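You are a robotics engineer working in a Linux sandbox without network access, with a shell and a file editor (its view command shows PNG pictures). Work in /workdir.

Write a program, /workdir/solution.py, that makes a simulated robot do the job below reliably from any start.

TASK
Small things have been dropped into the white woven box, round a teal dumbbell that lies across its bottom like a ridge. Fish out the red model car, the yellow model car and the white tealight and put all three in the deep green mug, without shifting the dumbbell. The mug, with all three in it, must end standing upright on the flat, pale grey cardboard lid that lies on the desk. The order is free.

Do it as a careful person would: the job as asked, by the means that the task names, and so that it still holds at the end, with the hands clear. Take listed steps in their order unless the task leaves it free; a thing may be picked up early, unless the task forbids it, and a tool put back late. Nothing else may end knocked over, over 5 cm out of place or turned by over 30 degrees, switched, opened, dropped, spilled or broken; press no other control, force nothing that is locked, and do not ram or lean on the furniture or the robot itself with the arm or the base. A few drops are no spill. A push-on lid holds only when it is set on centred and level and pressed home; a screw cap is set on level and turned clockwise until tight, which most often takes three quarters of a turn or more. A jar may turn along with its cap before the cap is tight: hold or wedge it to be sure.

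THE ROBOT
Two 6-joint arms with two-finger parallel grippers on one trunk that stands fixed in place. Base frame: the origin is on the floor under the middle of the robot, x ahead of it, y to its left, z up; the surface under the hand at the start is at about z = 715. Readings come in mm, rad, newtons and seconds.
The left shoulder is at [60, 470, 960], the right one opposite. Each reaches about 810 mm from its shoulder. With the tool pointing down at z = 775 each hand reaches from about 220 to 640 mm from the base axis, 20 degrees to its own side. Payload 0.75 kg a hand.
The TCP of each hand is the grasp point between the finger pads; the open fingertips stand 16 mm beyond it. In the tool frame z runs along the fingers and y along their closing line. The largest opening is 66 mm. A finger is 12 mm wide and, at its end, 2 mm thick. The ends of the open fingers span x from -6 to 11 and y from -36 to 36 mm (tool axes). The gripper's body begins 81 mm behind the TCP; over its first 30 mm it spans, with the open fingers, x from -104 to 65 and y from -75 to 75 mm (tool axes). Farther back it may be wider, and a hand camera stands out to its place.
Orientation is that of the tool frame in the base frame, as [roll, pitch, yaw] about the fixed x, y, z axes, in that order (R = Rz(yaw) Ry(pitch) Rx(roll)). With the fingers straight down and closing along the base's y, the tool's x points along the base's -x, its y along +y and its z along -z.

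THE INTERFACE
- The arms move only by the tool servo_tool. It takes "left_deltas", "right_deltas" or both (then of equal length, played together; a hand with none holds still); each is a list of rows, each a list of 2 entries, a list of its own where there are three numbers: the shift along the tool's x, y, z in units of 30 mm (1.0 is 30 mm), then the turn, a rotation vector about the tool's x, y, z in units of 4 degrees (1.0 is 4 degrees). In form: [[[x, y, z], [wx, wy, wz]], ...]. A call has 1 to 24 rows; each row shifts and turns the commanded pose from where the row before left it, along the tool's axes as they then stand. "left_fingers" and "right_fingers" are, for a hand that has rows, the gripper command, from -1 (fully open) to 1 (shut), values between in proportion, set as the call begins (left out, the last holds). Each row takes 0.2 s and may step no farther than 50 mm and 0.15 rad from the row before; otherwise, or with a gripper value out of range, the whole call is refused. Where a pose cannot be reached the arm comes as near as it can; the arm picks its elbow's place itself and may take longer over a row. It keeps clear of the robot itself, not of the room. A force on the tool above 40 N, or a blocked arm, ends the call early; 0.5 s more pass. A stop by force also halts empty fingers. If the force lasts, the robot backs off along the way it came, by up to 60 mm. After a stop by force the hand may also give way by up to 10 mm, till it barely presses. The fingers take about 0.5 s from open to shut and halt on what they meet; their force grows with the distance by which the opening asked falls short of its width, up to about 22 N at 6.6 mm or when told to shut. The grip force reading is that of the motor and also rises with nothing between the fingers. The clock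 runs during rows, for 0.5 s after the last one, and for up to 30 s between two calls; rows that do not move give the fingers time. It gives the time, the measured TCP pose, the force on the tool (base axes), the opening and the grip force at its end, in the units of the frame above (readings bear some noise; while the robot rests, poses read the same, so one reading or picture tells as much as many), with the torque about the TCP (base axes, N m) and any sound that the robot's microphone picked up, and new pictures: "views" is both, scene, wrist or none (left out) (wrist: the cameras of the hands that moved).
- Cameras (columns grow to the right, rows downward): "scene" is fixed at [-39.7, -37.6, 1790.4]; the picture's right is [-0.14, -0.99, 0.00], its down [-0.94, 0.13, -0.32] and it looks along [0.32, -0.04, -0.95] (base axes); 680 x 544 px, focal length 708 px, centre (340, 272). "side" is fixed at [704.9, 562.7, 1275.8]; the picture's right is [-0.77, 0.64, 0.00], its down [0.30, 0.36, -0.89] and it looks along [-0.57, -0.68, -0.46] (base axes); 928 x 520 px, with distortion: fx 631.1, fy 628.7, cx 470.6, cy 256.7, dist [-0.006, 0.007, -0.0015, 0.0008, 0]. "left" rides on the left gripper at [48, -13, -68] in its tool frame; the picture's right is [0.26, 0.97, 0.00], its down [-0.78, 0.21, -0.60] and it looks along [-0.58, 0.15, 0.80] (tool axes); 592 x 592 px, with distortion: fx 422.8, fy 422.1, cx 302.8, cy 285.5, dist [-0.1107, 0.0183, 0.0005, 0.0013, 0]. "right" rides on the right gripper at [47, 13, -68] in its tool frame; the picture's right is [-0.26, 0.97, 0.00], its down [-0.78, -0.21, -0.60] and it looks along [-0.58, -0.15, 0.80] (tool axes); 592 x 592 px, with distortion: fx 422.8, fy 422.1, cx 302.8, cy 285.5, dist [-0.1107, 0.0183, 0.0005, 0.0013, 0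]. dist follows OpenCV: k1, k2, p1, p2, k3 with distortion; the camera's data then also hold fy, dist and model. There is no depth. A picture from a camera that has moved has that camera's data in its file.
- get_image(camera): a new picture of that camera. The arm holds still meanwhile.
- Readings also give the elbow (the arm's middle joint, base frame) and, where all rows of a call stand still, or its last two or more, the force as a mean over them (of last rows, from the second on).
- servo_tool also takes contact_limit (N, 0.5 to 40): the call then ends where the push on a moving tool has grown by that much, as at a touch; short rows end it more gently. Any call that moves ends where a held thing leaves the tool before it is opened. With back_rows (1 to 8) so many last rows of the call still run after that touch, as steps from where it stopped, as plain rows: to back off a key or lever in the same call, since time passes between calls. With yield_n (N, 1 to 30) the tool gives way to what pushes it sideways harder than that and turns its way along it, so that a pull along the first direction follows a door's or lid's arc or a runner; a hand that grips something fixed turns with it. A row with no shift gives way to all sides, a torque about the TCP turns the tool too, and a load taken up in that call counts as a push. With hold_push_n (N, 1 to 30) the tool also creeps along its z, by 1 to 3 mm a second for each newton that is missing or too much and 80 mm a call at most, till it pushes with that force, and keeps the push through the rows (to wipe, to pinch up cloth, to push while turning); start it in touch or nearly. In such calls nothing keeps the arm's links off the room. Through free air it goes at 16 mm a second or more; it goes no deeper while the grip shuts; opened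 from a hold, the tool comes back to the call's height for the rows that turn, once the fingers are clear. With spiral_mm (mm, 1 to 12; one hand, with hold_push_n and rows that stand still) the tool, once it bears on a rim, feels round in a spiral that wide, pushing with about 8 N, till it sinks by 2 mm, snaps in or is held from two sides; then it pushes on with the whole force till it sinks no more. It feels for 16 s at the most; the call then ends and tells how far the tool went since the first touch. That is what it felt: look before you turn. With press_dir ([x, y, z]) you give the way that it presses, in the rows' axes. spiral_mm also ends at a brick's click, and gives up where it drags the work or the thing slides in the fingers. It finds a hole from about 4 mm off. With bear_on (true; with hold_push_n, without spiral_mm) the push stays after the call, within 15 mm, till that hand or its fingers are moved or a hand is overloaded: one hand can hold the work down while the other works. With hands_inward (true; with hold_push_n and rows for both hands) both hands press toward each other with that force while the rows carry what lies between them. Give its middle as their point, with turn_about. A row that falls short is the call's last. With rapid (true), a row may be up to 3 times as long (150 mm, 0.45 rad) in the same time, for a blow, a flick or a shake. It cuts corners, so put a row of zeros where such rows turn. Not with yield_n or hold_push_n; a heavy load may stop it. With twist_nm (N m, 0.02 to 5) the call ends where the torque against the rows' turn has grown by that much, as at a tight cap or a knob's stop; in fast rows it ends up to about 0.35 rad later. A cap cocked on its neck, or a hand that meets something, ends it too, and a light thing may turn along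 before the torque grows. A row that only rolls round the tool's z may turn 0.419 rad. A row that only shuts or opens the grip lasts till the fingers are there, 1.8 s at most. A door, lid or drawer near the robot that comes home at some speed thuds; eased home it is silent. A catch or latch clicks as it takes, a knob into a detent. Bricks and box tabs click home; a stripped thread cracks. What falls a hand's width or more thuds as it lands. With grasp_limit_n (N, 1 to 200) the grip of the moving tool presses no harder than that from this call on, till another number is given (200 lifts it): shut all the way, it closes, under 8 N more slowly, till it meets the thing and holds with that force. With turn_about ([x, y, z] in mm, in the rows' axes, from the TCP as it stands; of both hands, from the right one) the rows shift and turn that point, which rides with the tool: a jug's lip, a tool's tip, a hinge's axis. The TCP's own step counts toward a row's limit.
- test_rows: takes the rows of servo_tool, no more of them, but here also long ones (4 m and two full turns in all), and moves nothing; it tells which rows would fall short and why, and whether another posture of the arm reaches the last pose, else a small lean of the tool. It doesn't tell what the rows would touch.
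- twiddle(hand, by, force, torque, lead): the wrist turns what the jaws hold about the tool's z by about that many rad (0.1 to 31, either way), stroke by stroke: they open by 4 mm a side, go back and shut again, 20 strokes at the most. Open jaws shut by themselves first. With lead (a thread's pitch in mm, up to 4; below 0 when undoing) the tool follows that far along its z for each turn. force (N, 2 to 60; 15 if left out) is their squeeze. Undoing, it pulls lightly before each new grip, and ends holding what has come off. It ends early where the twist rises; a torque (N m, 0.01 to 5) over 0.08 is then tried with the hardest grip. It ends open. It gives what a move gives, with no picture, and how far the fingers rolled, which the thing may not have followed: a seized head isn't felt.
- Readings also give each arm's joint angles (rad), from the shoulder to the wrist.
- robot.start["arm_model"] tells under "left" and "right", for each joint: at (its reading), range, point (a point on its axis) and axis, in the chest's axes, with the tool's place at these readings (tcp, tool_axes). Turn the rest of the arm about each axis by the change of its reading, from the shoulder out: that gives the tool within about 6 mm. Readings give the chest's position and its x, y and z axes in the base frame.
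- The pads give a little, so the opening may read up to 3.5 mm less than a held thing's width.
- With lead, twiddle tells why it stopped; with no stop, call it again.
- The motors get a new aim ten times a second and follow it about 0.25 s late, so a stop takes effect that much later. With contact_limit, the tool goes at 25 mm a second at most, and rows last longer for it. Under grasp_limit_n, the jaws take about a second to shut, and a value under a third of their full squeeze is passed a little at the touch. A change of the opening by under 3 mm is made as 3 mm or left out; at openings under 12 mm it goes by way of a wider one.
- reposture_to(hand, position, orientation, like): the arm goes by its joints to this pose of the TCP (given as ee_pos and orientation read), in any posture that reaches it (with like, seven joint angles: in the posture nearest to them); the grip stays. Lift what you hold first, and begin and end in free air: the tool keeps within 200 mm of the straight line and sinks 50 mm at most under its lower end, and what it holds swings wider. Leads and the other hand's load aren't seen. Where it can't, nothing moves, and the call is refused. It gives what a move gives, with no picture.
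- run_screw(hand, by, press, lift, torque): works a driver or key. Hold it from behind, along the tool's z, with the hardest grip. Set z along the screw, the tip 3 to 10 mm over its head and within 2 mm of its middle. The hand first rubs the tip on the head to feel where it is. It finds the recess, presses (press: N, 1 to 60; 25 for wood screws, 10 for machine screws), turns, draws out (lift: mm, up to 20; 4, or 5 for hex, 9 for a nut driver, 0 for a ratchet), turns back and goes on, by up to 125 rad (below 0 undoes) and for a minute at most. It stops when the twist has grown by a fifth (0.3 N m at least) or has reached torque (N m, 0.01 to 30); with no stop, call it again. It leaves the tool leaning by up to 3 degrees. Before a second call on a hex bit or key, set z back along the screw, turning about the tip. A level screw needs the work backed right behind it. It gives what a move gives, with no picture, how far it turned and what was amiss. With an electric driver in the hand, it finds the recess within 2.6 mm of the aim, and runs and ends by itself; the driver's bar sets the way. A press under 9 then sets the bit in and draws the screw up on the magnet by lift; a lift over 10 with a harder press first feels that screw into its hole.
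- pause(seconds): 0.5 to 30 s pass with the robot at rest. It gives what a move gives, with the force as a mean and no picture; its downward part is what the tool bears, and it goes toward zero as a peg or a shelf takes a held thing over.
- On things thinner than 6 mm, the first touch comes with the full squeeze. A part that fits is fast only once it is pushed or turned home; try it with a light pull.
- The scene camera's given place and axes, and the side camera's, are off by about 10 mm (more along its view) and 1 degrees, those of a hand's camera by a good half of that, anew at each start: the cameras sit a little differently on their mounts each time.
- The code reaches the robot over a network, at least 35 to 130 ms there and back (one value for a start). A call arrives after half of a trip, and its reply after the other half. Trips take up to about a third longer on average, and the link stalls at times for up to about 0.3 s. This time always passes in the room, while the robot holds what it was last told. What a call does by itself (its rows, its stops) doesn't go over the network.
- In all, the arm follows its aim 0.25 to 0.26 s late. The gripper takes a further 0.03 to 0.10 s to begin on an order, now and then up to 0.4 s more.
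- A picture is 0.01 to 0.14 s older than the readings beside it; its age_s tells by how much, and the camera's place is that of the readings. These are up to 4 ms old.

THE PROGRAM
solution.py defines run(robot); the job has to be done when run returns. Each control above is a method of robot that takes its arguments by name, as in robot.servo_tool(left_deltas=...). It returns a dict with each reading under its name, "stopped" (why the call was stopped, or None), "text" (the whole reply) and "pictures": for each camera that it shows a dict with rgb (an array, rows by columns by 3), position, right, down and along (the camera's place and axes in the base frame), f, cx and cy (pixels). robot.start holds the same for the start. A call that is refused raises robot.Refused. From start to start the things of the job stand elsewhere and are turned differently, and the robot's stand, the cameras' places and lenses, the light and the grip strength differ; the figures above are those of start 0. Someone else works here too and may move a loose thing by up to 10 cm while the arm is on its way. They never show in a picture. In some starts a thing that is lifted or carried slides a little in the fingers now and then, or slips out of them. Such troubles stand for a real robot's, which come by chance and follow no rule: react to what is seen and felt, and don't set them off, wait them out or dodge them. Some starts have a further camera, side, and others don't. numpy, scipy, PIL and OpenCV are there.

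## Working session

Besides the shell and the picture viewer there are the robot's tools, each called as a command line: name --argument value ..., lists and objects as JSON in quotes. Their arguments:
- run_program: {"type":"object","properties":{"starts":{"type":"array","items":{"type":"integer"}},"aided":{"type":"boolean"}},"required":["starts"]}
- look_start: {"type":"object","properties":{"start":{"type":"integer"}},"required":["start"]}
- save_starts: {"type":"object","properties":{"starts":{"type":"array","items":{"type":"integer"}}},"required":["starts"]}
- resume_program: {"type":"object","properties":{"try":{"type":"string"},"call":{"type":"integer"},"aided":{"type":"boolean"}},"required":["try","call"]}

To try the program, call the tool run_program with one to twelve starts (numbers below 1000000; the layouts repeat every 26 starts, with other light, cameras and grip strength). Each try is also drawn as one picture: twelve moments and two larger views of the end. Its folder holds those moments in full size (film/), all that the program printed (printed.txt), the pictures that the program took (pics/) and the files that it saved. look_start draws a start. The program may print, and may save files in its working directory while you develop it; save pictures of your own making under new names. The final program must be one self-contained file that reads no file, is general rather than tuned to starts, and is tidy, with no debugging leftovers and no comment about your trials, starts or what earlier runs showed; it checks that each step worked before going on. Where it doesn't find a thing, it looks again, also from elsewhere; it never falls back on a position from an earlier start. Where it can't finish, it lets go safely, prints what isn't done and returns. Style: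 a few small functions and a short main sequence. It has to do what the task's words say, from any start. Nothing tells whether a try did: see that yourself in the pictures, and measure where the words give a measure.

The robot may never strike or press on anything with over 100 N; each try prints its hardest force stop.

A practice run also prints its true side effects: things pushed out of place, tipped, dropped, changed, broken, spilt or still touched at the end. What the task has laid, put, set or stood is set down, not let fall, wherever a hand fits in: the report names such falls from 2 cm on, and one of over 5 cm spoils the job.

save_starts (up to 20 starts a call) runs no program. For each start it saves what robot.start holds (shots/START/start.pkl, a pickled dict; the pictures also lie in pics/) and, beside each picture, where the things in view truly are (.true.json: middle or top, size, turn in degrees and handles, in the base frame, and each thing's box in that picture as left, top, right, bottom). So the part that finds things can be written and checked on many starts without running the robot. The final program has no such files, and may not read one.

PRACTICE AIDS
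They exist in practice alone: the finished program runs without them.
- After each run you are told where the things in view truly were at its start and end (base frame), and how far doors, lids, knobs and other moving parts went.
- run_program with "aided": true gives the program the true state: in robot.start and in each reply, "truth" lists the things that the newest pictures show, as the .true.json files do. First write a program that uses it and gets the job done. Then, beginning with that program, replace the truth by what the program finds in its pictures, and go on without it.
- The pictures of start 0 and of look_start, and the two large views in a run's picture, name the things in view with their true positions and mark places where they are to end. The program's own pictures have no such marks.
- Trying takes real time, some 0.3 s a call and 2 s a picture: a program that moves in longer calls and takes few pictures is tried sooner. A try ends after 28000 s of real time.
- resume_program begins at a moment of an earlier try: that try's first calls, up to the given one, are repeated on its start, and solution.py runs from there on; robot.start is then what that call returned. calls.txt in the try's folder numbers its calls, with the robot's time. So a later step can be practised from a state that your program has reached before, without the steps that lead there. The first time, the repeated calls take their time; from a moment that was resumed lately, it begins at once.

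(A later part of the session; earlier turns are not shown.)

```bash
cd /workdir && cat tr.sh && ./tr.sh 39 30049 0 280 all | head -200
```

```text
#!/bin/bash
# tr.sh run start from to [more]
f=/workdir/runs/$(printf %03d $1)_start$2/trace.txt
ex="fit_solid\|find_outline\|< search\|< locate\|> locate\|> search\|grip [1-9]\|> fetch\|< fetch\|plan_[a-z]*#[0-9]* R"
[ -z "$5" ] && ex="$ex\|reach <.* True"
grep -v "$ex" $f | awk -v a=$3 -v b=$4 '$1>=a && $1<=b' | sed -e 's/  */ /g' -e 's/\. / /g' -e 's/\.\]/]/g' -e 's/ t0 sx0//g' -e 's/\[ /[/g' | cut -c1-${W:-165}
 0 > survey (L R) 
 11 glimpse_dumbbell [377.2 142.5 765 ]
 82 calibrate#0 (L R) (v1 v2 v3 v4..) -> (arr1750 True) 8s 
 82 find_box#1 <[384 149 764.2] y-0 t1 sx0> arr1750 -> <[384.5 144.7 715 ] y0> 0s 
 82 find_tealight#2 (v12 v13 v14 v15..) tealight [384.5 144.7 715 ] 175 -> <[424.2 67.6 733.2] y0> 3s TRUE [420 70 731] y-90 t0
 82 find_car#3 (v12 v13 v14 v15..) red car [384.5 144.7 715 ] 175 -> <[343.8 68.8 741.5] y89 t1 sx1> 0s TRUE [380 230 738] y-90 t0 ; [340 70 738] y-90 t0
 82 find_car#4 (v12 v13 v14 v15..) yellow car [384.5 144.7 715 ] 175 -> <[385 228.5 741 ] y89 t1 sx1> 0s TRUE [380 230 738] y-90 t0 ; [340 70 738] y-90 t0
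 82 find_mug#5 (v1 v3 v5 v7..) mug [400 -100 0] 330 -> <[422.4 -79.9 811.5] y-156> 3s TRUE [418.2 -76 810 ] y-155 t0
 82 < survey -> None 17s 
 82 plan_grasp#6 L tealight -> (<[420.6 72.6 745.6] y93 l-11,11> 53.24 5.74) 1s 
 82 > pick L tealight <[420.6 72.6 745.6] y93 l-11,11> 53.24
 108 reach <[420.6 72.6 910 ] y93 l-11,11> True err [-0.6 0.2 -1.5] lag [2.4 -1.3 -1.7] n 1 w 53.0
 110 reach <[420.6 72.6 800.6] y93 l-11,11> True err [0 -0.4 -0.4] lag [-1.1 3.7 -8.8] n 2 w 53.0
 110 recheck#8 v23 tealight -> <[425.1 69.6 734.2] y0> 0s TRUE [420 70 731] y-90 t0
 111 reach <[421.5 74.6 772.6] y93 l-11,11> True err [0.1 -0.8 -0.1] lag [-1.5 4.8 -8.6] n 1 w 53.0
 114 reach <[421.5 74.6 751.6] y93 l-11,11> True err [0.4 0.1 -0.9] lag [-0.3 -1.9 -4.1] n 3 w 53.0
 117 grip 0 -> 38.2 at [422.6 70.2 749.6] lag [-1.5 2.6 -10 ]
 118 ** MOVED tealight [420 70 731] [417 74 748] yaw -90.0 tilt 1
 119 ** MOVED tealight [417 74 748] [419 75 756] yaw -91.0 tilt 1
 119 reach <[421.5 74.6 775.6] y93 l-11,11> True err [-0.6 2 -2 ] lag [7.6 -5.5 19.6] n 2 w 38.2
 120 reach <[421 76.6 910 ] y92 l-10,10> True err [0.9 0 -0.6] lag [3 -1.9 20.6] n 1 w 38.2
 120 < pick -> <[-2.6 0 15.4] y95 l-14,21> 0s TRUE [421 73 891] y-90 t1
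 120 > drop_in L tealight <[-2.6 0 15.4] y95 l-14,21>
 120 in_hand#9 v24 tealight <[-2.6 0 15.4] y95 l-14,21> -> <[-2.6 0 15.4] y95 l-14,21> 0s TRUE [421 73 891] y-90 t1
 120 plan_release#10 L tealight <[-2.6 0 15.4] y95 l-14,21> 46.20 -> (<[418.8 -74.5 836 ] y76 l-19,24> 5.72) 0s 
 123 reach <[399.8 -48.8 892.6] y76 l-19,24> True err [1.3 -2.2 2.8] lag [-1.4 0.5 -8.9] n 1 w 38.2
 123 in_hand#11 v25 tealight <[-2.6 0 15.4] y95 l-14,21> -> <[-2.6 0 15.4] y95 l-14,21> 0s TRUE [401 -57 878] y-105 t15
 123 recheck#12 v25 mug -> <[421.6 -81 810.7] y-156> 0s TRUE [418.2 -76 810 ] y-155 t0
 125 reach <[418.3 -75.3 876 ] y76 l-19,24> True err [0.5 0 -0.6] lag [2.1 -1.2 -1 ] n 2 w 38.2
 127 reach <[418.3 -75.3 854 ] y76 l-19,24> True err [0.7 -0 0.3] lag [-2.8 0.5 -8.7] n 2 w 38.2
 128 reach <[418.3 -75.3 836 ] y76 l-19,24> True err [-0.4 -0.4 -0.5] lag [-2.6 1.2 -8.2] n 1 w 38.2
 128 in_hand#13 v26 tealight <[-2.6 0 15.4] y95 l-14,21> -> <[-2.6 0 15.4] y95 l-14,21> 0s TRUE [418 -81 818] y-105 t14
 128 recheck#14 v26 mug -> <[423.7 -79.9 812 ] y-156> 0s TRUE [418.2 -76 810 ] y-155 t0
 131 < drop_in -> True 1s TRUE [421 -82 730] y-104 t0
 132 reach <[417.3 -75.5 910 ] y76 l-18,24> True err [-0.3 0.4 -9.7] lag [1.7 -4.1 29.2] n 1 w 46.2
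 144 find_in_mug#15 (v27 v28 v29 v30) tealight -> <[427 -81.3 734 ] y0> 1s TRUE [421 -82 730] y-104 t0
 144 plan_grasp#16 L red car -> (<[346.2 74 751.1] y89 l13,18> 60.48 2.97) 1s 
 144 > pick L red car <[346.2 74 751.1] y89 l13,18> 60.48
 151 reach <[346.2 74 910 ] y89 l13,18> True err [-1 0.9 -2.6] lag [2.4 -1.1 13.9] n 1 w 60.0
 153 reach <[346.2 74 806.1] y89 l13,18> True err [0.6 -0.6 0.4] lag [-2.9 3.2 -8 ] n 2 w 60.0
 153 recheck#18 v31 red car -> <[344.2 67.7 741.3] y89 t1 sx1> 0s TRUE [380 230 738] y-90 t0 ; [340 70 738] y-90 t0
 155 reach <[346.6 72.9 778.1] y89 l13,18> True err [0.1 -0.3 -1 ] lag [2.2 -0.7 -3.2] n 2 w 60.0
 157 reach <[346.6 72.9 757.1] y89 l13,18> True err [0.7 -0.8 -0.4] lag [-2.6 3.8 -7.9] n 2 w 60.0
 160 grip 0 -> 28.5 at [346.4 73.2 749.6] lag [-2.5 3.7 -8.4]
 161 ** MOVED model car [340 70 738] [339 71 762] yaw -94.0 tilt 1
 162 ** MOVED model car [339 71 762] [341 69 769] yaw -94.0 tilt 0
 162 reach <[346.6 72.9 781.1] y89 l13,18> True err [0.4 0.5 0.3] lag [2.9 -3.8 15 ] n 2 w 28.5
 164 reach <[347 73.4 910 ] y89 l13,18> True err [-0.6 0 1.9] lag [3.1 -3.5 16.5] n 1 w 28.5
 164 < pick -> <[2.7 0 9.8] y-0 l-17,-12> 0s TRUE [380 230 738] y-90 t0 ; [341 68 900] y-94 t0
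 164 > drop_in L red car <[2.7 0 9.8] y-0 l-17,-12>
 164 in_hand#19 v32 red car <[2.7 0 9.8] y-0 l-17,-12> -> <[4.3 -0.2 9 ] y-0 l-16,-12> 0s TRUE [380 230 738] y-90 t0 ; [342 68 900] y-94 t0
 164 plan_release#20 L red car <[4.3 -0.2 9 ] y-0 l-16,-12> 37 -> (<[421.6 -83.7 836.3] y-20 l-42,17> 4.18) 0s 
 169 reach <[379.2 -69.3 883.4] y-20 l-42,17> True err [0.1 -2.1 3.1] lag [-0.7 1.1 -8.3] n 1 w 28.2
 169 in_hand#21 v33 red car <[4.3 -0.2 9 ] y-0 l-16,-12> -> <[4.1 -0.2 9 ] y-0 l-16,-12> 0s TRUE [380 230 738] y-90 t0 ; [379 -71 870] y158 t62
 169 recheck#22 v33 mug -> <[425.6 -77.7 812.2] y-156> 0s TRUE [418.2 -76 810 ] y-155 t0
 171 reach <[423.8 -82.1 876.3] y-20 l-42,17> True err [0.5 -0.6 0.5] lag [2.6 -3.2 20.6] n 2 w 28.2
 174 reach <[423.8 -82.1 854.3] y-20 l-42,17> True err [0.4 0.3 0.5] lag [2.5 -4 21.3] n 3 w 28.2
 176 reach <[423.8 -82.1 836.3] y-20 l-42,17> True err [-0.2 0.8 1.9] lag [-0.4 1.4 -7.8] n 1 w 28.2
 176 in_hand#23 v34 red car <[4.1 -0.2 9 ] y-0 l-16,-12> -> <[2.2 0.2 10.1] y-0 l-15,-12> 0s TRUE [380 230 738] y-90 t0 ; [423 -80 821] y159 t61
 176 recheck#24 v34 mug -> <[435 -47.2 811.9] y-156> 0s TRUE [418.2 -76 810 ] y-155 t0
 176 plan_release#25 L red car <[4.1 -0.2 9 ] y-0 l-16,-12> 37 -> (<[422.6 -82.6 837.1] y-18 l-42,16> 3.84) 0s 
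 177 reach <[423.6 -81.3 910 ] y-20 l-42,17> True err [1 0.1 -8.8] lag [1.2 -3.6 28.4] n 1 w 28.2
 180 reach <[380 -68.8 884.3] y-18 l-42,16> True err [-0 -0.3 2 ] lag [1.2 -0.5 -5.7] n 2 w 28.2
 180 in_hand#26 v35 red car <[4.1 -0.2 9 ] y-0 l-16,-12> -> <[4.1 -0.3 9 ] y-1 l-16,-12> 0s TRUE [380 230 738] y-90 t0 ; [379 -68 869] y161 t62
 180 recheck#27 v35 mug -> <[426.7 -79 811.7] y-156> 0s TRUE [418.2 -76 810 ] y-155 t0
 183 reach <[425.6 -82 877.1] y-18 l-42,16> True err [1.2 0.1 -0.1] lag [0.8 -1.6 -2.1] n 2 w 28.2
 184 reach <[425.6 -82 855.1] y-18 l-42,16> True err [0.9 -0.3 1.6] lag [-1.3 1.5 -8.2] n 1 w 28.2
 185 reach <[425.6 -82 837.1] y-18 l-42,16> True err [0.1 0.2 -0.5] lag [-1.5 1.6 -7.7] n 1 w 28.2
 185 in_hand#28 v36 red car <[4.1 -0.3 9 ] y-1 l-16,-12> -> <[1.8 0.3 10.4] y-0 l-15,-11> 0s TRUE [380 230 738] y-90 t0 ; [425 -80 819] y162 t61
 185 recheck#29 v36 mug -> <[439.9 -46.8 812.3] y-156> 0s TRUE [418.2 -76 810 ] y-155 t0
 185 plan_release#30 L red car <[4.1 -0.3 9 ] y-1 l-16,-12> 37 -> (<[420.4 -82.6 835 ] y-22 l-43,15> 3.65) 0s 
 188 reach <[425.7 -81.8 910 ] y-18 l-42,16> True err [0 0.3 -8.5] lag [1.3 -3.6 28.2] n 1 w 28.2
 191 reach <[376.8 -69.9 881.5] y-22 l-43,15> True err [-0.5 1.3 -2.6] lag [0.3 -3.3 -2.3] n 2 w 28.2
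 191 in_hand#31 v37 red car <[4.1 -0.3 9 ] y-1 l-16,-12> -> <[4.1 -0.2 9.1] y-1 l-16,-12> 0s TRUE [380 230 738] y-90 t0 ; [376 -67 862] y154 t61
 191 recheck#32 v37 mug -> <[427.4 -80.4 812.1] y-156> 0s TRUE [418.2 -76 810 ] y-155 t0
 192 reach <[424 -83 875] y-22 l-43,15> True err [-0.3 -0.7 -0.7] lag [2 -1.2 -1.7] n 1 w 28.2
 194 reach <[424 -83 853] y-22 l-43,15> True err [0.3 -0.2 1.7] lag [0.5 1.8 -8 ] n 1 w 28.2
 195 reach <[424 -83 835] y-22 l-43,15> True err [2.6 1.4 0.4] lag [-2.1 0.7 -8.4] n 1 w 28.2
 195 in_hand#33 v38 red car <[4.1 -0.2 9.1] y-1 l-16,-12> -> <[1.8 0.3 10.4] y-0 l-15,-11> 0s TRUE [380 230 738] y-90 t0 ; [426 -80 818] y155 t62
 195 recheck#34 v38 mug -> <[437 -45.9 812 ] y-156> 0s TRUE [418.2 -76 810 ] y-155 t0
 195 plan_release#35 L red car <[4.1 -0.2 9.1] y-1 l-16,-12> 37 -> (<[421.5 -81.9 834.7] y-21 l-43,15> 3.79) 0s 
 197 reach <[426.6 -81.6 910 ] y-22 l-43,15> True err [-1.7 -0.5 -9.4] lag [2 -3.9 28.4] n 1 w 28.2
 200 reach <[377.7 -69.4 881.1] y-21 l-43,15> True err [0.6 0.5 -0.7] lag [1.4 -0.9 -3.8] n 2 w 28.2
 200 in_hand#36 v39 red car <[4.1 -0.2 9.1] y-1 l-16,-12> -> <[4.2 -0.2 9 ] y-1 l-16,-11> 0s TRUE [380 230 738] y-90 t0 ; [378 -67 864] y157 t62
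 200 recheck#37 v39 mug -> <[427.4 -79.1 812.3] y-156> 0s TRUE [418.2 -76 810 ] y-155 t0
 204 reach <[425 -81.3 874.7] y-21 l-43,15> True err [0.4 0.9 -2.4] lag [-0.2 -4 24.2] n 4 w 28.2
 205 reach <[425 -81.3 852.7] y-21 l-43,15> True err [-0 -0.7 -0.6] lag [-2 1.2 -6.9] n 2 w 28.2
 206 reach <[425 -81.3 834.7] y-21 l-43,15> True err [0.3 0.7 0.3] lag [-2.4 0.6 -7.2] n 1 w 28.2
 206 in_hand#38 v40 red car <[4.2 -0.2 9 ] y-1 l-16,-11> -> <[1.9 0.3 10.4] y-0 l-15,-11> 0s TRUE [380 230 738] y-90 t0 ; [424 -79 818] y157 t62
 206 recheck#39 v40 mug -> <[434.3 -47 812 ] y-156> 0s TRUE [418.2 -76 810 ] y-155 t0
 206 < drop_in -> False 3s TRUE [380 230 738] y-90 t0 ; [424 -79 818] y157 t62
 208 reach <[425.2 -80.6 910 ] y-21 l-44,15> True err [-0.9 0.2 -8.2] lag [0.9 -4.5 28.2] n 1 w 28.2
 213 reach <[346.5 72.5 910 ] y89 l13,18> True err [-1 -0.3 3 ] lag [-0.5 1.4 -7.4] n 1 w 28.0
 215 reach <[346.5 72.5 781.8] y89 l13,18> True err [0.6 0.5 0.5] lag [-3.5 1.7 -7.6] n 1 w 28.0
 216 ** MOVED model car [341 69 770] [339 68 751] yaw -94.0 tilt 3
 217 ** MOVED model car [339 68 751] [339 69 747] yaw -94.0 tilt 3
 218 ** MOVED model car [339 69 747] [340 70 739] yaw -94.0 tilt 3
 223 reach <[344.9 72.3 910 ] y89 l13,18> True err [1.2 -0.2 -2.3] lag [3.5 -3.4 16.9] n 1 w 60.0
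 226 > bring_mug_near (L R) 
 242 find_mug#40 (v41 v42) mug [422.4 -79.9 811.5] 170 -> <[418.7 -77.9 810.9] y-156> 0s TRUE [418.2 -76 810 ] y-155 t0
 242 < bring_mug_near -> None 1s TRUE [418.2 -76 810 ] y-155 t0
 263 find_car#41 (v43 v44 v45 v46) red car [346.2 74 735 ] 170 -> <[346 66.2 741.9] y85 t1 sx1> 0s TRUE [381 229 738] y-90 t0 ; [342 68 738] y-94 t0
 263 plan_grasp#42 L red car -> (<[349.2 71.6 751.2] y88 l11,19> 57.35 2.30) 1s 
 274 peak MB 303
```

```bash
cd /workdir && cat src/10_head.py src/15_shapes.py src/20_arm.py
```

```text
"""Fish two model cars and a tealight out of the woven box into the mug, and stand the mug on the lid.

Lengths are in mm and angles in degrees; a pose is a 4 x 4 matrix, and most helpers take batches of poses.
"""
import itertools
from functools import cached_property, partial

import cv2
import numpy as np
from scipy.optimize import least_squares
from scipy.spatial.transform import Rotation

DESK = 715.0                                    # height of the desk top
HOVER = 910.0                                   # from this height on, a hand and its load clear the box
UP = np.array([0.0, 0.0, 1.0])
CARS = ("red car", "yellow car")
LOOSE = ("tealight",) + CARS                    # the things to fetch, in this order


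class Failed(Exception):
    """A step that could not be done."""


# ---------------------------------------------------------------- geometry

def vec(x=0.0, y=0.0, z=0.0):
    return np.stack(np.broadcast_arrays(x, y, z), -1).astype(float)


def grid(*axes):
    """All combinations of the values, one row each."""
    return np.stack(np.meshgrid(*axes, indexing="ij"), -1).reshape(-1, len(axes)).astype(float)


def norm(v):
    return np.linalg.norm(v, axis=-1)


def unit(v):
    return v / norm(v)[..., None]


def shift(v):
    v = np.asarray(v, float)
    T = np.tile(np.eye(4), v.shape[:-1] + (1, 1))
    T[..., :3, 3] = v
    return T


def spin(v):
    """The turn by a rotation vector."""
    v = np.asarray(v, float)
    T = shift(0 * v)
    T[..., :3, :3] = Rotation.from_rotvec(v.reshape(-1, 3), degrees=True).as_matrix().reshape(v.shape + (3,))
    return T


def turn(axis, angle):
    return spin(vec(**{axis: angle}))


def at(T):
    return T[..., :3, 3]


def place(T, points):
    return points @ np.swapaxes(T[..., :3, :3], -1, -2) + at(T)[..., None, :]


def bearing(v):
    return np.degrees(np.arctan2(v[..., 1], v[..., 0]))


def angle(cosine):
    return np.degrees(np.arccos(np.clip(cosine, -1, 1)))


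def slope(v):
    return 90 - angle(abs(v[..., 2]))


def headings(angles):
    return np.stack([np.cos(np.radians(angles)), np.sin(np.radians(angles))], -1)


def ring(radius, z=0.0, n=24):
    return vec(*radius * headings(np.arange(n) * 360 / n).T, z)


def rectangle(x, y, z, n=10):
    corners = vec((x, -x, -x, x, x), (y, y, -y, -y, y), z)
    return np.concatenate([np.linspace(a, b, n, endpoint=False) for a, b in zip(corners, corners[1:])])


def in_parts(function, rows, size):
    """Applies the function to a limited number of rows at a time, which saves memory."""
    return np.concatenate([function(part) for part in np.array_split(rows, len(rows) // size + 1)])


def softened(errors, scale):
    """Errors whose squares grow only slowly beyond the scale, so that outliers count little."""
    return scale * np.sign(errors) * np.sqrt(np.log1p((errors / scale) ** 2))


def downward(yaw, lean_x=0.0, lean_y=0.0):
    """Fingers down, turned by yaw, then the top of the hand leant toward the base's x and y."""
    return spin(vec(-np.asarray(lean_y), lean_x)) @ turn("z", yaw) @ turn("y", 180)


inv = np.linalg.inv


# ---------------------------------------------------------------- shapes
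# A room is a dict of the poses of the things found so far. Each shape gives the distance from points in its own axes.

def block(*spans):
    """Distance to a block, given as (coordinate, from, to) for each of its axes; negative inside."""
    out = [abs(value - (low + high) / 2) - (high - low) / 2 for value, low, high in spans]
    return np.sqrt(sum(np.maximum(o, 0) ** 2 for o in out)) + np.minimum(np.max(out, 0), 0)


def box_plan(x, y):
    """Distance outward from the inner face of the box's walls."""
    return block((x, -90, 90), (y, -120, 120)) - 20


def car_shape(x, y, z):
    """Body, cabin and wheels of a car that is either way up."""
    return np.min([block((x, -31, 31), (y, -14, 14), (z, -6, 6)), block((x, -19, 19), (y, -12, 12), (z, -16, 16)),
                   block((abs(x), 13, 25), (y, -15.5, 15.5), (z, -10, 10))], 0)


def dumbbell_shape(x, y, z):
    hexagon = np.maximum(abs(z), 0.866 * abs(y) + 0.5 * abs(z))
    return np.minimum(block((abs(x), 51, 94), (hexagon, -33, 33)), block((x, -60, 60), (np.hypot(y, z), -16, 16)))


def mug_shape(x, y, z):
    return np.minimum(block((np.hypot(x, y), 34, 39), (z, -95, 0)), block((x, 39, 77), (y, -7, 7), (z, -80, -8)))


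SHAPES = {
    "box": lambda x, y, z: block((box_plan(x, y), 0, 12), (z, 0, 135)),
    "dumbbell": dumbbell_shape,
    "mug": mug_shape,
    "red car": car_shape,
    "yellow car": car_shape,
    "tealight": lambda x, y, z: block((np.hypot(x, y), -19, 19), (z, -8.5, 8.5)),
}
BULKY = ("box", "dumbbell", "mug")


def local(T, points):
    return np.moveaxis((points - at(T)) @ T[:3, :3], -1, 0)


def gap(room, points, names=BULKY):
    """Distance from the points to the nearest of the named things, or to the plate that the robot stands on."""
    plate = block(*zip(np.moveaxis(points, -1, 0), (-300, -650, 780), (190, 650, 835)))
    return np.min([plate] + [SHAPES[name](*local(room[name], points)) for name in names if name in room], 0)


def wall_gap(room, points, within):
    """Distance to the box, taken as solid beyond its walls for a hand within it, and else as solid all through."""
    x, y, z = local(room["box"], points)
    return block((box_plan(x, y), *((0, 999) if within else (-999, 12))), (z, -999, 135))


def in_box(room, points):
    return box_plan(*local(room["box"], points)[:2]) < 5


def in_mug(room, points):
    return norm((points - at(room["mug"]))[..., :2]) < 34


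def ground(room, points):
    """Height of what lies under the points: the desk, the lid, or the bottom of the box or the mug."""
    height = DESK + 8.0 * in_box(room, points) if "box" in room else np.full(points.shape[:-1], DESK)
    if "lid" in room:
        x, y, _ = local(room["lid"], points)
        height = height + 13.0 * ((abs(x) < 86) & (abs(y) < 101))
    if "mug" in room:
        height = np.where(in_mug(room, points), room["mug"][2, 3] - 87, height)
    return height


FINGERTIP = np.array([2.7, 0.0, 16.5])          # the point midway between the fingers' ends, in the tool's axes


def finger(heights):
    """Points round the +y finger at these heights over its tip, in the tool's axes, with the gripper shut."""
    h, across, outer = grid(heights, (-1, 0, 1), (0, 1)).T
    return FINGERTIP + vec(across * np.minimum(5.5 + 0.34 * h, 28), 0.04 * h + outer * np.minimum(2 + 0.42 * h, 24), -h)


# ---------------------------------------------------------------- the arms

JOINT_RANGE = np.array([(-120, 11, 36, -100, 15, -168), (120, 150, 150, 100, 122, 168)])
LAG_RANGE = np.array([(-1, -1.4, -2.5, -1.5, -1.5, -1.5), (1, 4, 1.5, 1.5, 1.5, 1.5)])
BACKLASH = np.array([0.15, 2.0, 0.7, 0, 0, 0])  # by how much friction changes a joint's lag when it turns back
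STILL = [[0, 0, 0], [0, 0, 0]]


def rows_between(a, b):
    """The rows for servo_tool that lead from one pose to another."""
    way, twist = at(b) - at(a), Rotation.from_matrix(a[:3, :3].T @ b[:3, :3]).as_rotvec(degrees=True)
    parts = int(max(norm(twist) / 8, norm(way) / 48)) + 1
    axes = (a @ spin(np.outer(np.arange(parts) / parts, twist)))[:, :3, :3]
    return [[step.tolist(), (twist / 4 / parts).tolist()] for step in way @ axes / 30 / parts]


def lifted(pose):
    return shift(vec(z=np.maximum(HOVER - pose[..., 2, 3], 0))) @ pose


class Arm:
    """One arm with its hand camera. All its poses are corrected by the calibration."""

    def __init__(self, robot, side):
        self.robot, self.side, self.reply = robot, side, robot.start
        model = robot.start["arm_model"][side]
        shoulder, elbow, wrist = np.array(model["point"])[[1, 3, 5]]
        self.shoulder = shoulder + robot.start["chest position"]
        self.links = norm(np.diff([shoulder, elbow, wrist, model["tcp"]], axis=0))
        self.mount = self.nominal_mount = inv(self.reading) @ camera_pose(robot.start["pictures"][side])
        self.offsets, self.parked, self.other = np.zeros(6), False, None
        self.taken = None                       # the pose and opening from which the fingers were shut
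        self.start_anew()

    def start_anew(self):
        self.sent = self.reading                # the last commanded pose
        self.ways = np.zeros(6)                 # the way that each joint last turned

    def joints(self, T):
        """Heading, rise of the upper arm, bend of the elbow, and roll, pitch, roll of the wrist."""
        upper, fore, hand = self.links
        wrist = at(T) - hand * T[..., :3, 2] - self.shoulder
        span = np.minimum(norm(wrist), upper + fore)
        rise = np.degrees(np.arcsin(wrist[..., 2] / norm(wrist)))
        above, below = (angle((a * a + span ** 2 - b * b) / (2 * a * span)) for a, b in ((upper, fore), (fore, upper)))
        rest = turn("y", rise - below) @ turn("z", -bearing(wrist)) @ T @ turn("y", -90)
        angles = Rotation.from_matrix(rest[..., :3, :3].reshape(-1, 3, 3)).as_euler("XYX", degrees=True)
        return np.concatenate([vec(bearing(wrist), rise + above, above + below), angles.reshape(wrist.shape)], -1)

    def forward(self, q):
        upper, fore, hand = (shift(vec(length)) for length in self.links)
        heading, rise, bend, roll, pitch, twist = np.moveaxis(q, -1, 0)
        return (shift(self.shoulder) @ turn("z", heading) @ turn("y", -rise) @ upper @ turn("y", bend) @ fore
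                @ turn("x", roll) @ turn("y", pitch) @ turn("x", twist) @ hand @ turn("y", 90))

    def spare(self, T):
        """How far the joints stay from their limits; below zero the pose is out of reach."""
        q = self.joints(T) - self.offsets
        return np.minimum(q - JOINT_RANGE[0], JOINT_RANGE[1] - q).min(-1)

    @property
    def reading(self):
        T = shift(self.reply[self.side + "_ee_pos"])
        T[:3, :3] = Rotation.from_euler("xyz", self.reply[self.side + "_orientation"]).as_matrix()
        return T

    @property
    def pose(self):
        return self.forward(self.joints(self.reading) + self.offsets)

    @property
    def opening(self):
        return self.reply[self.side + "_gripper_width"]

    @property
    def holds(self):
        return self.taken is not None and self.opening > 1.5

    def path(self, start, goal, step=40.0):
        """Poses along a straight line; the hand turns the way that keeps the wrist off its limits."""
        q0, q1 = self.joints(start), self.joints(goal)
        count = int(max(norm(at(goal) - at(start)) / step, abs(q1 - q0).sum() / 12)) + 1
        part = np.linspace(0, 1, count + 1)[:, None]
        poses = self.forward(q0 + part * (q1 - q0))
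        poses[:, :3, 3] = at(start) + part * (at(goal) - at(start))
        return poses

    def play(self, rows, **more):
        for k in range(0, len(rows), 24):
            self.reply = self.robot.servo_tool(**{self.side + "_deltas": rows[k:k + 24]}, **more)
            if self.reply["stopped"]:
                self.start_anew()
                return False
        return True

    def move(self, goal, step=40.0):
        """One move to the goal that allows for the joints' lag. False if it was stopped."""
        q = self.joints(self.path(self.pose, goal, step)) - self.offsets
        ways = np.where(abs(q[-1] - q[-2]) > 0.1, np.sign(q[-1] - q[-2]), self.ways)
        lag = self.joints(self.sent) - self.joints(self.reading) + BACKLASH * (ways - self.ways) / 2
        poses = self.forward(q + np.clip(lag, *LAG_RANGE))
        poses[0] = self.sent
        self.sent, self.ways = poses[-1], ways
        return self.play([row for a, b in zip(poses, poses[1:]) for row in rows_between(a, b)])

    def reach(self, goal, step=40.0, within=1.3):
        """Moves, and makes up for what the soft joints fall short. False if stopped or held up."""
        miss = np.inf
        for _ in range(4):
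            if not self.move(goal, step):
                return False
            before, miss = miss, norm((at(goal) - at(self.pose)) * (1, 1, 0.5))
            if miss < within or miss > max(0.8 * before, within + 3):
                break
        return miss < within + 3

    def travel(self, goal):
        """Rises clear of everything on the desk and goes to a pose up there, with the other arm out of the way."""
        if not self.other.parked:
            self.other.park()
        self.parked = False
        return self.rise() and self.move(goal)

    def rise(self):
        pose = self.pose
        return pose[2, 3] > HOVER - 15 or self.reach(lifted(pose), 25, within=8)

    def park(self):
        self.rise()
        self.parked = self.move(shift([300, self.shoulder[1], 1000]) @ downward(0))

    def grip(self, opening):
        self.taken = (self.pose, self.opening) if opening == 0 else None
        self.play([STILL] * 5, **{self.side + "_fingers": float(np.clip(1 - opening / 33, -1, 1))})

    def settle(self, goal):
        """Comes down to the goal in short steps, or till what the hand holds stands on something."""
        self.move(shift(10 * UP) @ goal, 8)
        for height in (5, 1, -3):
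            if not self.move(shift(height * UP) @ goal, 4) or self.pose[2, 3] > goal[2, 3] + height + 4:
                break

    def withdraw(self):
        """Sets anything that the hand still holds down where it was taken, then rises and opens."""
        if self.holds:
            pose, opening = self.taken
            over = lifted(pose)
            if self.travel(over) and self.reach(over, within=3) and self.reach(shift(30 * UP) @ pose, 25):
                self.settle(shift(3 * UP) @ pose)
            self.grip(opening)
        self.rise()
        self.grip(66)

    def drag(self, touch, way):
        """Presses lightly down and draws along what the fingertips meet at the pose of the touch, for as long as
        they stay on top of it. Then rises."""
        axes, rows, lowest = self.pose[:3, :3], [STILL] * 12, touch[2, 3] - 13
        for _ in range(4):
            pressed = self.play(rows, hold_push_n=3, press_dir=(-UP @ axes).tolist())
            if not (pressed and lowest < self.pose[2, 3] < touch[2, 3] + 6):
                break
            lowest = max(lowest, self.pose[2, 3] - 9)
            rows = [STILL] * 6 + [[(way @ axes / 30 / 18).tolist(), [0, 0, 0]]] * 6
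        self.start_anew()
        self.rise()
        self.stay()

    def stay(self):
        """Makes the measured pose the commanded one, which pressing has shifted by an unknown amount."""
        position, orientation, like = (self.reply[self.side + k] for k in ("_ee_pos", "_orientation", "_joint angles"))
        self.start_anew()
        self.reply = self.robot.reposture_to(hand=self.side, position=position, orientation=orientation, like=like)

    def look(self):
        return View(self.robot.get_image(camera=self.side)["pictures"][self.side], self)
```

```bash
cd /workdir && cat src/30_view.py src/50_find.py src/55_outline.py
```

```text
# ---------------------------------------------------------------- pictures

COLOURS = {"red car": (-14, 13, 0.3), "yellow car": (34, 58, 0.4), "dumbbell": (155, 190, 0.28), "mug": (75, 145, 0.2)}


def camera_pose(picture):
    T = shift(picture["position"])
    T[:3, :3] = Rotation.from_matrix(np.array([picture[k] for k in ("right", "down", "along")]).T).as_matrix()
    return T


class View:
    """A picture without its lens distortion, and where it was taken from."""

    def __init__(self, picture, arm=None):
        f, distortion = picture["f"], np.array(picture.get("dist", np.zeros(5)))
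        self.K = np.array([[f, 0, picture["cx"]], [0, picture.get("fy", f), picture["cy"]], [0, 0, 1]])
        self.rgb = cv2.undistort(np.ascontiguousarray(picture["rgb"]), self.K, distortion)
        self.pose, self.arm = camera_pose(picture), arm
        if arm:
            self.side, self.joints, self.opening = arm.side, arm.joints(arm.reading), arm.opening
            self.pose = arm.pose @ arm.mount

    def project(self, points):
        p = (points - at(self.pose)) @ (self.pose[:3, :3] @ self.K.T)
        return p[..., :2] / np.maximum(p[..., 2:], 1.0)

    def scale(self, points):
        """Pixels to the mm at the points."""
        return self.K[0, 0] / np.maximum((points - at(self.pose)) @ self.pose[:3, 2], 20)

    def rays(self, pixels):
        """Unit directions of pixels in the camera's own axes."""
        return unit(vec(pixels[..., 0], pixels[..., 1], 1) @ inv(self.K).T)

    def lift(self, pixels, z):
        """The points at height z that the pixels show."""
        d = self.rays(np.asarray(pixels, float)) @ self.pose[:3, :3].T
        return at(self.pose) + d * (z - self.pose[2, 3]) / np.minimum(d[..., 2:], -1e-3)

    def sample(self, image, pixels):
        column, row = (np.clip(pixels[..., k] + 0.5, 0, image.shape[1 - k] - 1).astype(int) for k in (0, 1))
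        return image[row, column]

    @cached_property
    def clear(self):
        """The part of the picture that is neither its border nor a finger."""
        image = np.zeros(self.rgb.shape[:2], bool)
        image[5:-5, 5:-5] = True
        for side in (-1, 1) if self.arm else ():
            image &= ~self.covered_by((finger((0, 50, 62)) + (0, self.opening / 2, 0)) * (1, side, 1))
        return image

    def covered_by(self, corners):
        """The part of the picture that a solid covers, given in the tool's axes."""
        image = np.zeros(self.rgb.shape[:2], np.uint8)
        pixels = self.project(place(self.pose @ inv(self.arm.mount), corners))
        cv2.fillConvexPoly(image, cv2.convexHull(np.clip(pixels, -9000, 9000).astype(np.int32)), 1)
        return cv2.dilate(image, np.ones((5, 5))) > 0

    def shows(self, room, points, skip=None):
        """Whether the points are in the picture with nothing bulky in front of them."""
        return self.sample(self.clear, self.project(points)) & in_sight(room, points, at(self.pose), skip)

    @cached_property
    def hsv(self):
        """Hue, saturation and brightness, once the colour cast is taken out."""
        rgb = cv2.GaussianBlur(self.rgb.astype(np.float32), (0, 0), 0.7)
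        dim = rgb.min(2)
        white = np.median(rgb[dim >= np.percentile(dim, 70)], 0)
        return np.moveaxis(cv2.cvtColor(rgb / white, cv2.COLOR_RGB2HSV), -1, 0)

    def mask(self, name):
        low, high, vivid = COLOURS[name]
        hue, saturation, value = self.hsv
        return ((hue - low) % 360 < high - low) & (saturation > vivid) & (saturation * value > 0.05)

    @cached_property
    def coloured(self):
        return np.any([self.mask(name) for name in COLOURS if name != "mug"], 0)

    def patches(self, name):
        """The pixels of each patch that has a thing's colour, largest first."""
        mask = self.mask(name)
        labels = cv2.connectedComponents(cv2.dilate(mask.astype(np.uint8), np.ones((3, 3))))[1][mask]
        pixels, counts = np.argwhere(mask)[:, ::-1].astype(float), np.bincount(labels)
        return [pixels[labels == k] for k in np.argsort(-counts)[:30] if counts[k] > 15]

    @cached_property
    def edges(self):
        """The way across the edge at each pixel, as a doubled angle; of length 1 where it stands out of the grain."""
        image = cv2.GaussianBlur(np.log(self.rgb.astype(np.float32).sum(2) + 60), (0, 0), 0.8)
        slope = cv2.Scharr(image, -1, 1, 0) + 1j * cv2.Scharr(image, -1, 0, 1)
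        field = slope ** 2 / (abs(slope) ** 2 + (3 * np.percentile(abs(slope[self.clear]), 30)) ** 2 + 0.01)
        return np.dstack([field.real, field.imag]) * self.clear[..., None]


def in_sight(room, points, eyes, skip=None):
    """Whether nothing bulky stands between the points and the eyes."""
    way = eyes - points
    steps = np.arange(8.0, 200, 6).reshape((-1,) + (1,) * way.ndim)
    line = points + way * np.minimum(steps / norm(way)[..., None], 1)
    return gap(room, line, [name for name in BULKY if name != skip]).min(0) > 1.5


# ---------------------------------------------------------------- finding coloured things by their silhouettes

WAYS = headings(np.arange(0, 360, 15))
ROUNDING = 4.3                                  # a solid is the hull of its corners, grown by this much
CAR_BODY = grid((-26.3, 26.3), (-9.4, 9.4), (-0.5, 0.5))
SOLIDS = {"red car": CAR_BODY, "yellow car": CAR_BODY,
          "dumbbell": np.concatenate([place(turn("x", 90) @ turn("y", 90), ring(31.5, x, 6)) for x in (-88, 88)])}
CAR_RESTS = shift(vec(z=(10, 16, 15.5))) @ turn("x", (0, 0, 90))
CAR_LEANS = shift(vec(z=(22, 31, 22, 31, 18))) @ turn("y", (35, 80, 35, 80, 0)) @ turn("x", (0, 0, 90, 90, 45))


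def silhouettes(views, room, name, centre, region=None, slack=12):
    """For each view of the thing's colour round a point, or in a region of the picture: how far it reaches each way,
    and whether it ends there in plain sight."""
    seen, size = [], norm(SOLIDS[name]).max()
    for view in views:
        middle, radius = view.project(centre), (size + slack) * view.scale(centre)
        parts = [p for p in view.patches(name)
                 if np.median(norm(p - middle)) < 0.9 * radius and norm(p - middle).max() < 1.6 * radius
                 and (region is None or view.sample(region, p).mean() > 0.4)]
        if parts:
            pixels = np.concatenate([p for p in parts if len(p) > len(parts[0]) / 40])
            ends = pixels[(pixels @ WAYS.T).argmax(0)]
            beyond = place(view.pose, view.rays(ends + 3 * WAYS) * norm(centre - at(view.pose)))
            seen.append((view, (ends * WAYS).sum(1), view.shows(room, beyond, name)))
    return seen


def fit_solid(seen, name, starts, spread, axes=np.eye(4)):
    """The pose near one of the starts that fits the silhouettes best, and the share of their outlines that it fits.
    spread tells how far it may well be shifted along and turned about the axes."""
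    def pose(x, start):
        pivot = shift(at(start) - at(axes)) @ axes
        return pivot @ shift(x[:3]) @ spin(x[3:]) @ inv(pivot) @ start

    def misses(T):
        corners, out = place(T, SOLIDS[name]), []
        for view, reach, free in seen:
            miss = (view.project(corners) @ WAYS.T + ROUNDING * view.scale(corners)[:, None]).max(0) - reach
            out.append(np.where(free, miss, np.minimum(miss, 0)) / (1 + 0.5 * view.scale(at(T))))
        return np.concatenate(out)

    def errors(x, start, scale):
        return np.concatenate([softened(misses(pose(x, start)), scale), 2 * x / spread])

    fits = []
    for start in sorted(starts, key=lambda T: norm(errors(np.zeros(6), T, 4)))[:4]:
        fit = least_squares(errors, np.zeros(6), args=(start, 4), max_nfev=12)
        fit = least_squares(errors, fit.x, args=(start, 1), max_nfev=20)
        fits.append((fit.cost, pose(fit.x, start)))
    best = min(fits, key=lambda fit: fit[0])[1]
    free = np.concatenate([free for _, _, free in seen])
    return best, (abs(misses(best))[free] < 2).sum() / (free.sum() + 4)


def colour_spots(views, name, z, sizes):
    """The places at height z of the patches of a thing's colour with a radius within sizes; near ones count as one."""
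    spots = []
    for view in views:
        patches = [view.lift(pixels, z) for pixels in view.patches(name)]
        for points in patches:
            centre = points.mean(0)
            if sizes[0] < norm(points - centre).max() < sizes[1] and 180 < centre[0] < 720 and abs(centre[1]) < 650:
                whole = np.concatenate([other for other in patches if norm(other - centre).max() < sizes[1]])
                centre = (whole.min(0) + whole.max(0)) / 2
                if all(norm(centre - spot) > 15 for spot in spots):
                    spots.append(centre)
    return spots


def find_car(views, room, name, spot, radius):
    """Looks for it resting on any of its sides; a fit that has it leaning on something must be clearly better."""
    best, least = None, 0.5
    for centre in colour_spots(views, name, DESK + 22, (10, 65)):
        seen = silhouettes(views, room, name, centre) if norm((centre - spot)[:2]) < radius else []
        for rests, tilt, doubt in ((CAR_RESTS, 4, 0), (CAR_LEANS, 25, 0.2)):
            if len(seen) < 2 or least > 0.8:
                break
            starts = shift(vec(*centre[:2], ground(room, centre))) @ turn("z", np.arange(0, 360, 30))[:, None] @ rests
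            pose, share = fit_solid(seen, name, starts.reshape(-1, 4, 4), (40, 40, tilt + 1, tilt, tilt, 40))
            share *= len(seen) / max(len(seen), sum(view.shows(room, at(pose) + 10 * UP) for view in views))
            if share - doubt > least:
                best, least = pose, share - doubt
    return best


def find_box(dumbbell, points):
    """Fits the walls to the matched points round the dumbbell."""
    points = points[(norm((points - at(dumbbell))[:, :2]) < 260) & (abs(points[:, 2] - DESK - 85) < 45)]

    def pose(x):
        return shift(vec(*(at(dumbbell)[:2] + x[:2]), DESK)) @ turn("z", bearing(dumbbell[:3, 0]) + x[2])

    def errors(x):
        return np.concatenate([softened(box_plan(*local(pose(x), points)[:2]) - 3, 3), x / (2, 2, 1)])

    fits = [least_squares(errors, start) for start in grid((-15, 0, 15), (-40, 0, 40), (0,))]
    return pose(min(fits, key=lambda fit: fit.cost).x)


# ---------------------------------------------------------------- finding pale things by their edges

def edge_loop(loop, face):
    """A level loop of edges: their middles, their directions, and the normals of the two faces that meet there."""
    along = np.roll(loop, -1, 0) - loop
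    middle, along = loop + along / 2, unit(along)
    return np.stack([middle, along, np.cross(along, UP), np.broadcast_to(face * UP, loop.shape)])


def flank(radius, z):
    """Likewise the upright edges between the facets of a round wall, which count double."""
    facets = ring(1, 0, 16)
    middle = (facets + np.roll(facets, 1, 0)) * radius / 1.96 + z * UP
    return np.stack([middle, np.broadcast_to(2 * UP, middle.shape), facets, np.roll(facets, 1, 0)])


OUTLINES = {
    "tealight": np.concatenate([edge_loop(ring(18.6, 7.5), 1), edge_loop(ring(18.6, -7.5), -1)]
                               + [flank(19, z) for z in (-4.5, 0, 4.5)], 1),
    "mug": np.concatenate([edge_loop(ring(39, -1.5), 1), edge_loop(ring(36.5, 0), 1), edge_loop(ring(34, -1.5), 1)], 1),
    "lid": np.concatenate([edge_loop(rectangle(86, 101, 0), 1), edge_loop(rectangle(86, 101, -13), -1)], 1),
}


def outline_fit(view, name, poses, blur):
    """For each pose and each edge of the thing: how much of it the view shows, and how well the picture follows it."""
    middle, along, side, face = OUTLINES[name]
    rounded, scale = (side * face).sum(1) > 0.5, view.scale(at(poses))
    field = cv2.GaussianBlur(view.edges, (0, 0), max(0.5, blur * np.median(scale)))
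    pixels = view.project(place(poses, middle))
    du, dv = np.moveaxis(view.project(place(poses, middle + along)) - pixels, -1, 0)
    eye = np.einsum("nji,nj->ni", poses[:, :3, :3], at(view.pose) - at(poses))
    first, second = (eye @ normal.T > (middle * normal).sum(1) for normal in (side, face))
    shown = np.where(rounded, first ^ second, first | second) & view.sample(view.clear, pixels)
    cos, sin = np.moveaxis(view.sample(field, pixels), -1, 0)
    fit = (cos * (dv * dv - du * du) - sin * 2 * du * dv) / (du * du + dv * dv + 1e-9)
    if name == "tealight":                      # its faces are blank and it has no colour
        inner, outer = (view.project(place(poses, middle * (part, part, 1))) for part in (0.55, 0.85))
        facing = eye @ (face.T * ~rounded) > 0.5 * norm(eye)[:, None]
        fit -= 0.7 * view.sample(norm(field), inner) * facing + view.sample(view.coloured, outer)
    return shown * np.hypot(du, dv) / scale[:, None], fit


def outline_score(views, room, name, poses, blur):
    """How well the edges in the views follow the thing's outline at each pose: from about 0 by chance up to 1."""
    total, count = np.zeros(len(poses)), np.zeros(len(poses))
    for view in views:
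        k = np.flatnonzero((abs(view.project(at(poses)) / view.rgb.shape[1::-1] - 0.5) < 0.6).all(1))
        if name == "tealight":
            k = k[view.shows(room, at(poses[k]) + 9 * UP)]
        if len(k):
            weight, fit = outline_fit(view, name, poses[k], blur)
            total[k] += (weight * fit).sum(1)
            count[k] += weight.sum(1)
    return total / (count + 8 * len(views))


def find_outline(views, room, name, poses, step, yaw_step=0.0, z_share=0.5):
    """Starts from poses that lie a step apart and closes in on the best. Returns it with its score."""
    for keep in (60, 20, 6, 3, 1, 1):
        score = in_parts(partial(outline_score, views, room, name, blur=0.4 * step), poses, 4000)
        best = poses[np.argsort(-score)[:keep], None]
        step, yaw_step = step * 0.55, yaw_step * 0.55
        moves = np.unique(grid(*[(-1, 0, 1)] * 4) * (step, step, step * z_share, yaw_step), axis=0)
        poses = (shift(at(best) + moves[:, :3]) @ turn("z", moves[:, 3]) @ shift(-at(best)) @ best).reshape(-1, 4, 4)
    return best[0, 0], score.max()


def spread_round(spot, radius, step):
    """Places on the desk round a spot."""
    offsets = np.arange(-radius, radius + 0.1, step)
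    points = vec(*spot[:2]) + grid(offsets, offsets, (0,))
    return points[(norm((points - spot)[:, :2]) <= radius) & (points[:, 0] > 190) & (points[:, 0] < 680)]


def find_tealight(views, room, name, spot, radius):
    """Looks for it lying flat, then for it standing on its edge, wherever enough of the views show the ground."""
    points = spread_round(spot, radius, 3)
    points = points + vec(z=ground(room, points))
    points = points[gap(room, points + 9 * UP) > 12]
    points = points[sum(view.shows(room, points + 17 * UP) for view in views) >= min(3, len(views))]
    if not len(points):
        return None
    on_edge = shift(19 * UP) @ turn("z", np.arange(0, 180, 20)) @ turn("x", 90)
    for rests, yaw_step, least in ((shift(8.5 * UP)[None], 0, 0.3), (on_edge, 20, 0.35)):
        pose, score = find_outline(views, room, name, (shift(points)[:, None] @ rests).reshape(-1, 4, 4), 3, yaw_step)
        if score > least:
            return pose


def find_mug(views, room, name, spot, radius):
    """Its pose is the middle of the rim, with x toward the handle."""
    points = spread_round(spot, radius, 3)
    pose, score = find_outline(views, room, name, shift(points + vec(z=ground(room, points) + 95)), 3)
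    poses = pose @ turn("z", np.arange(0, 360, 4))
    handles = place(poses, vec((48, 56, 64, 69, 70), 0, (-17, -17, -22, -32, -45)))
    green, shown = 0, 3
    for view in views:
        visible = view.shows({**room, name: pose @ turn("z", 180)}, handles)
        green = green + (view.sample(view.mask(name), view.project(handles)) & visible).sum(1)
        shown = shown + visible.sum(1)
    if score > 0.4:
        return poses[np.argmax(sum(np.roll(green / shown, k) for k in (-1, 0, 1)))]


def find_lid(views, room, name, spot, radius):
    """Its pose is the middle of its top."""
    points = spread_round(spot, radius, 8) + (DESK + 13) * UP
    poses = shift(points[~in_box(room, points)])[:, None] @ turn("z", np.arange(0, 180, 6))
    pose, score = find_outline(views, room, name, poses.reshape(-1, 4, 4), 8, 6, 0.2)
    if score > 0.35:
        return pose


FINDERS = {"red car": find_car, "yellow car": find_car, "tealight": find_tealight, "mug": find_mug, "lid": find_lid}


def recheck(view, room, name):
    """A closer measure of a thing from one view; None if it is no longer near where it was."""
    pose = room[name]
    if name in SOLIDS:
        seen = silhouettes([view], room, name, at(pose))
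        found, score = fit_solid(seen, name, [pose], (8, 8, 1.5, 0.5, 0.5, 8)) if seen else (pose, 0)
        return found if score > 0.33 else None
    reach, least = (12, 0.17) if name == "tealight" else (40, 0.4)
    offsets = np.arange(-reach, reach + 1, 2)
    found, score = find_outline([view], room, name, shift(grid(offsets, offsets, (0,))) @ pose, 2)
    return found if score > least else None


def find_in_mug(views, room, name):
    """The pose of a thing that the views show in the mug, where the tealight lies flat and a car may lie any way."""
    rim = at(room["mug"])
    if name == "tealight":
        found, score = find_outline(views, room, name, shift(spread_round(rim, 21, 3) + (rim[2] - 79) * UP), 3)
        return found if score > 0.25 else None
    area = max(in_mug(room, view.lift(np.argwhere(view.mask(name))[:, ::-1], rim[2])).sum() / view.scale(rim) ** 2
               for view in views)
    yaw, pitch, roll = grid(np.arange(0, 360, 30), (15, 40, 65, 90), (0, 90)).T
    postures = turn("z", yaw) @ turn("y", pitch) @ turn("x", roll)
    fits = [fit_solid(seen, name, shift(centre) @ postures, (10, 10, 25, 15, 15, 40))
            for centre in rim - vec(z=(-5, 15, 35, 55)) if (seen := silhouettes(views, room, name, centre, slack=35))]
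    if fits and area > 60:
        return max(fits, key=lambda fit: fit[1])[0]


def squared(held):
    """The pose in the tool's axes that a thing takes as the fingers shut: midway between them and lying along them."""
    length, flat = held[:3, 0], np.array([1, 0, 1])
    return shift(at(held) * flat) @ spin(np.degrees(np.cross(length, length * flat))) @ shift(-at(held)) @ held


def in_hand(view, room, name, held):
    """A held car's pose in the tool's axes, now that it may have slid between the fingers."""
    if name in SOLIDS:
        tool, region = view.pose @ inv(view.arm.mount), view.covered_by(place(held, SOLIDS[name] * (1.15, 1.4, 8)))
        seen = silhouettes([view], room, name, at(tool @ held), region)
        found, score = fit_solid(seen, name, [tool @ held], (12, 1, 6, 2, 4, 2), tool) if seen else (None, 0)
        if score > 0.4:
            return inv(tool) @ found
    return held


def rim_height(view):
    """How high the rim of the held mug lies over the grasp point. Its wall is between the fingers, and its lip is
    green outside and white inside, and darker than what lies behind it."""
    heights, across = np.arange(-14, 22), np.arange(34, 39, 0.5)
    axes = place(view.pose @ inv(view.arm.mount), grid(np.arange(8), np.concatenate([-across, across]), (0,)))
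    rims, score = (axes + vec(z=heights[:, None]))[..., None, :], 0
    for image, radius, z in ((view.mask("mug"), 36.5, 0), (np.log(view.rgb.sum(2) + 60.0), 38.6, -1.5)):
        image = cv2.GaussianBlur(image.astype(np.float32), (0, 0), 2)
        outer, inner = (view.sample(image, view.project(rims + ring(radius + k, z, 90))) for k in (0.6, -0.6))
        score = score + np.clip(outer - inner, -1, 1).sum(2)
    return heights[score.max(1).argmax()]
```

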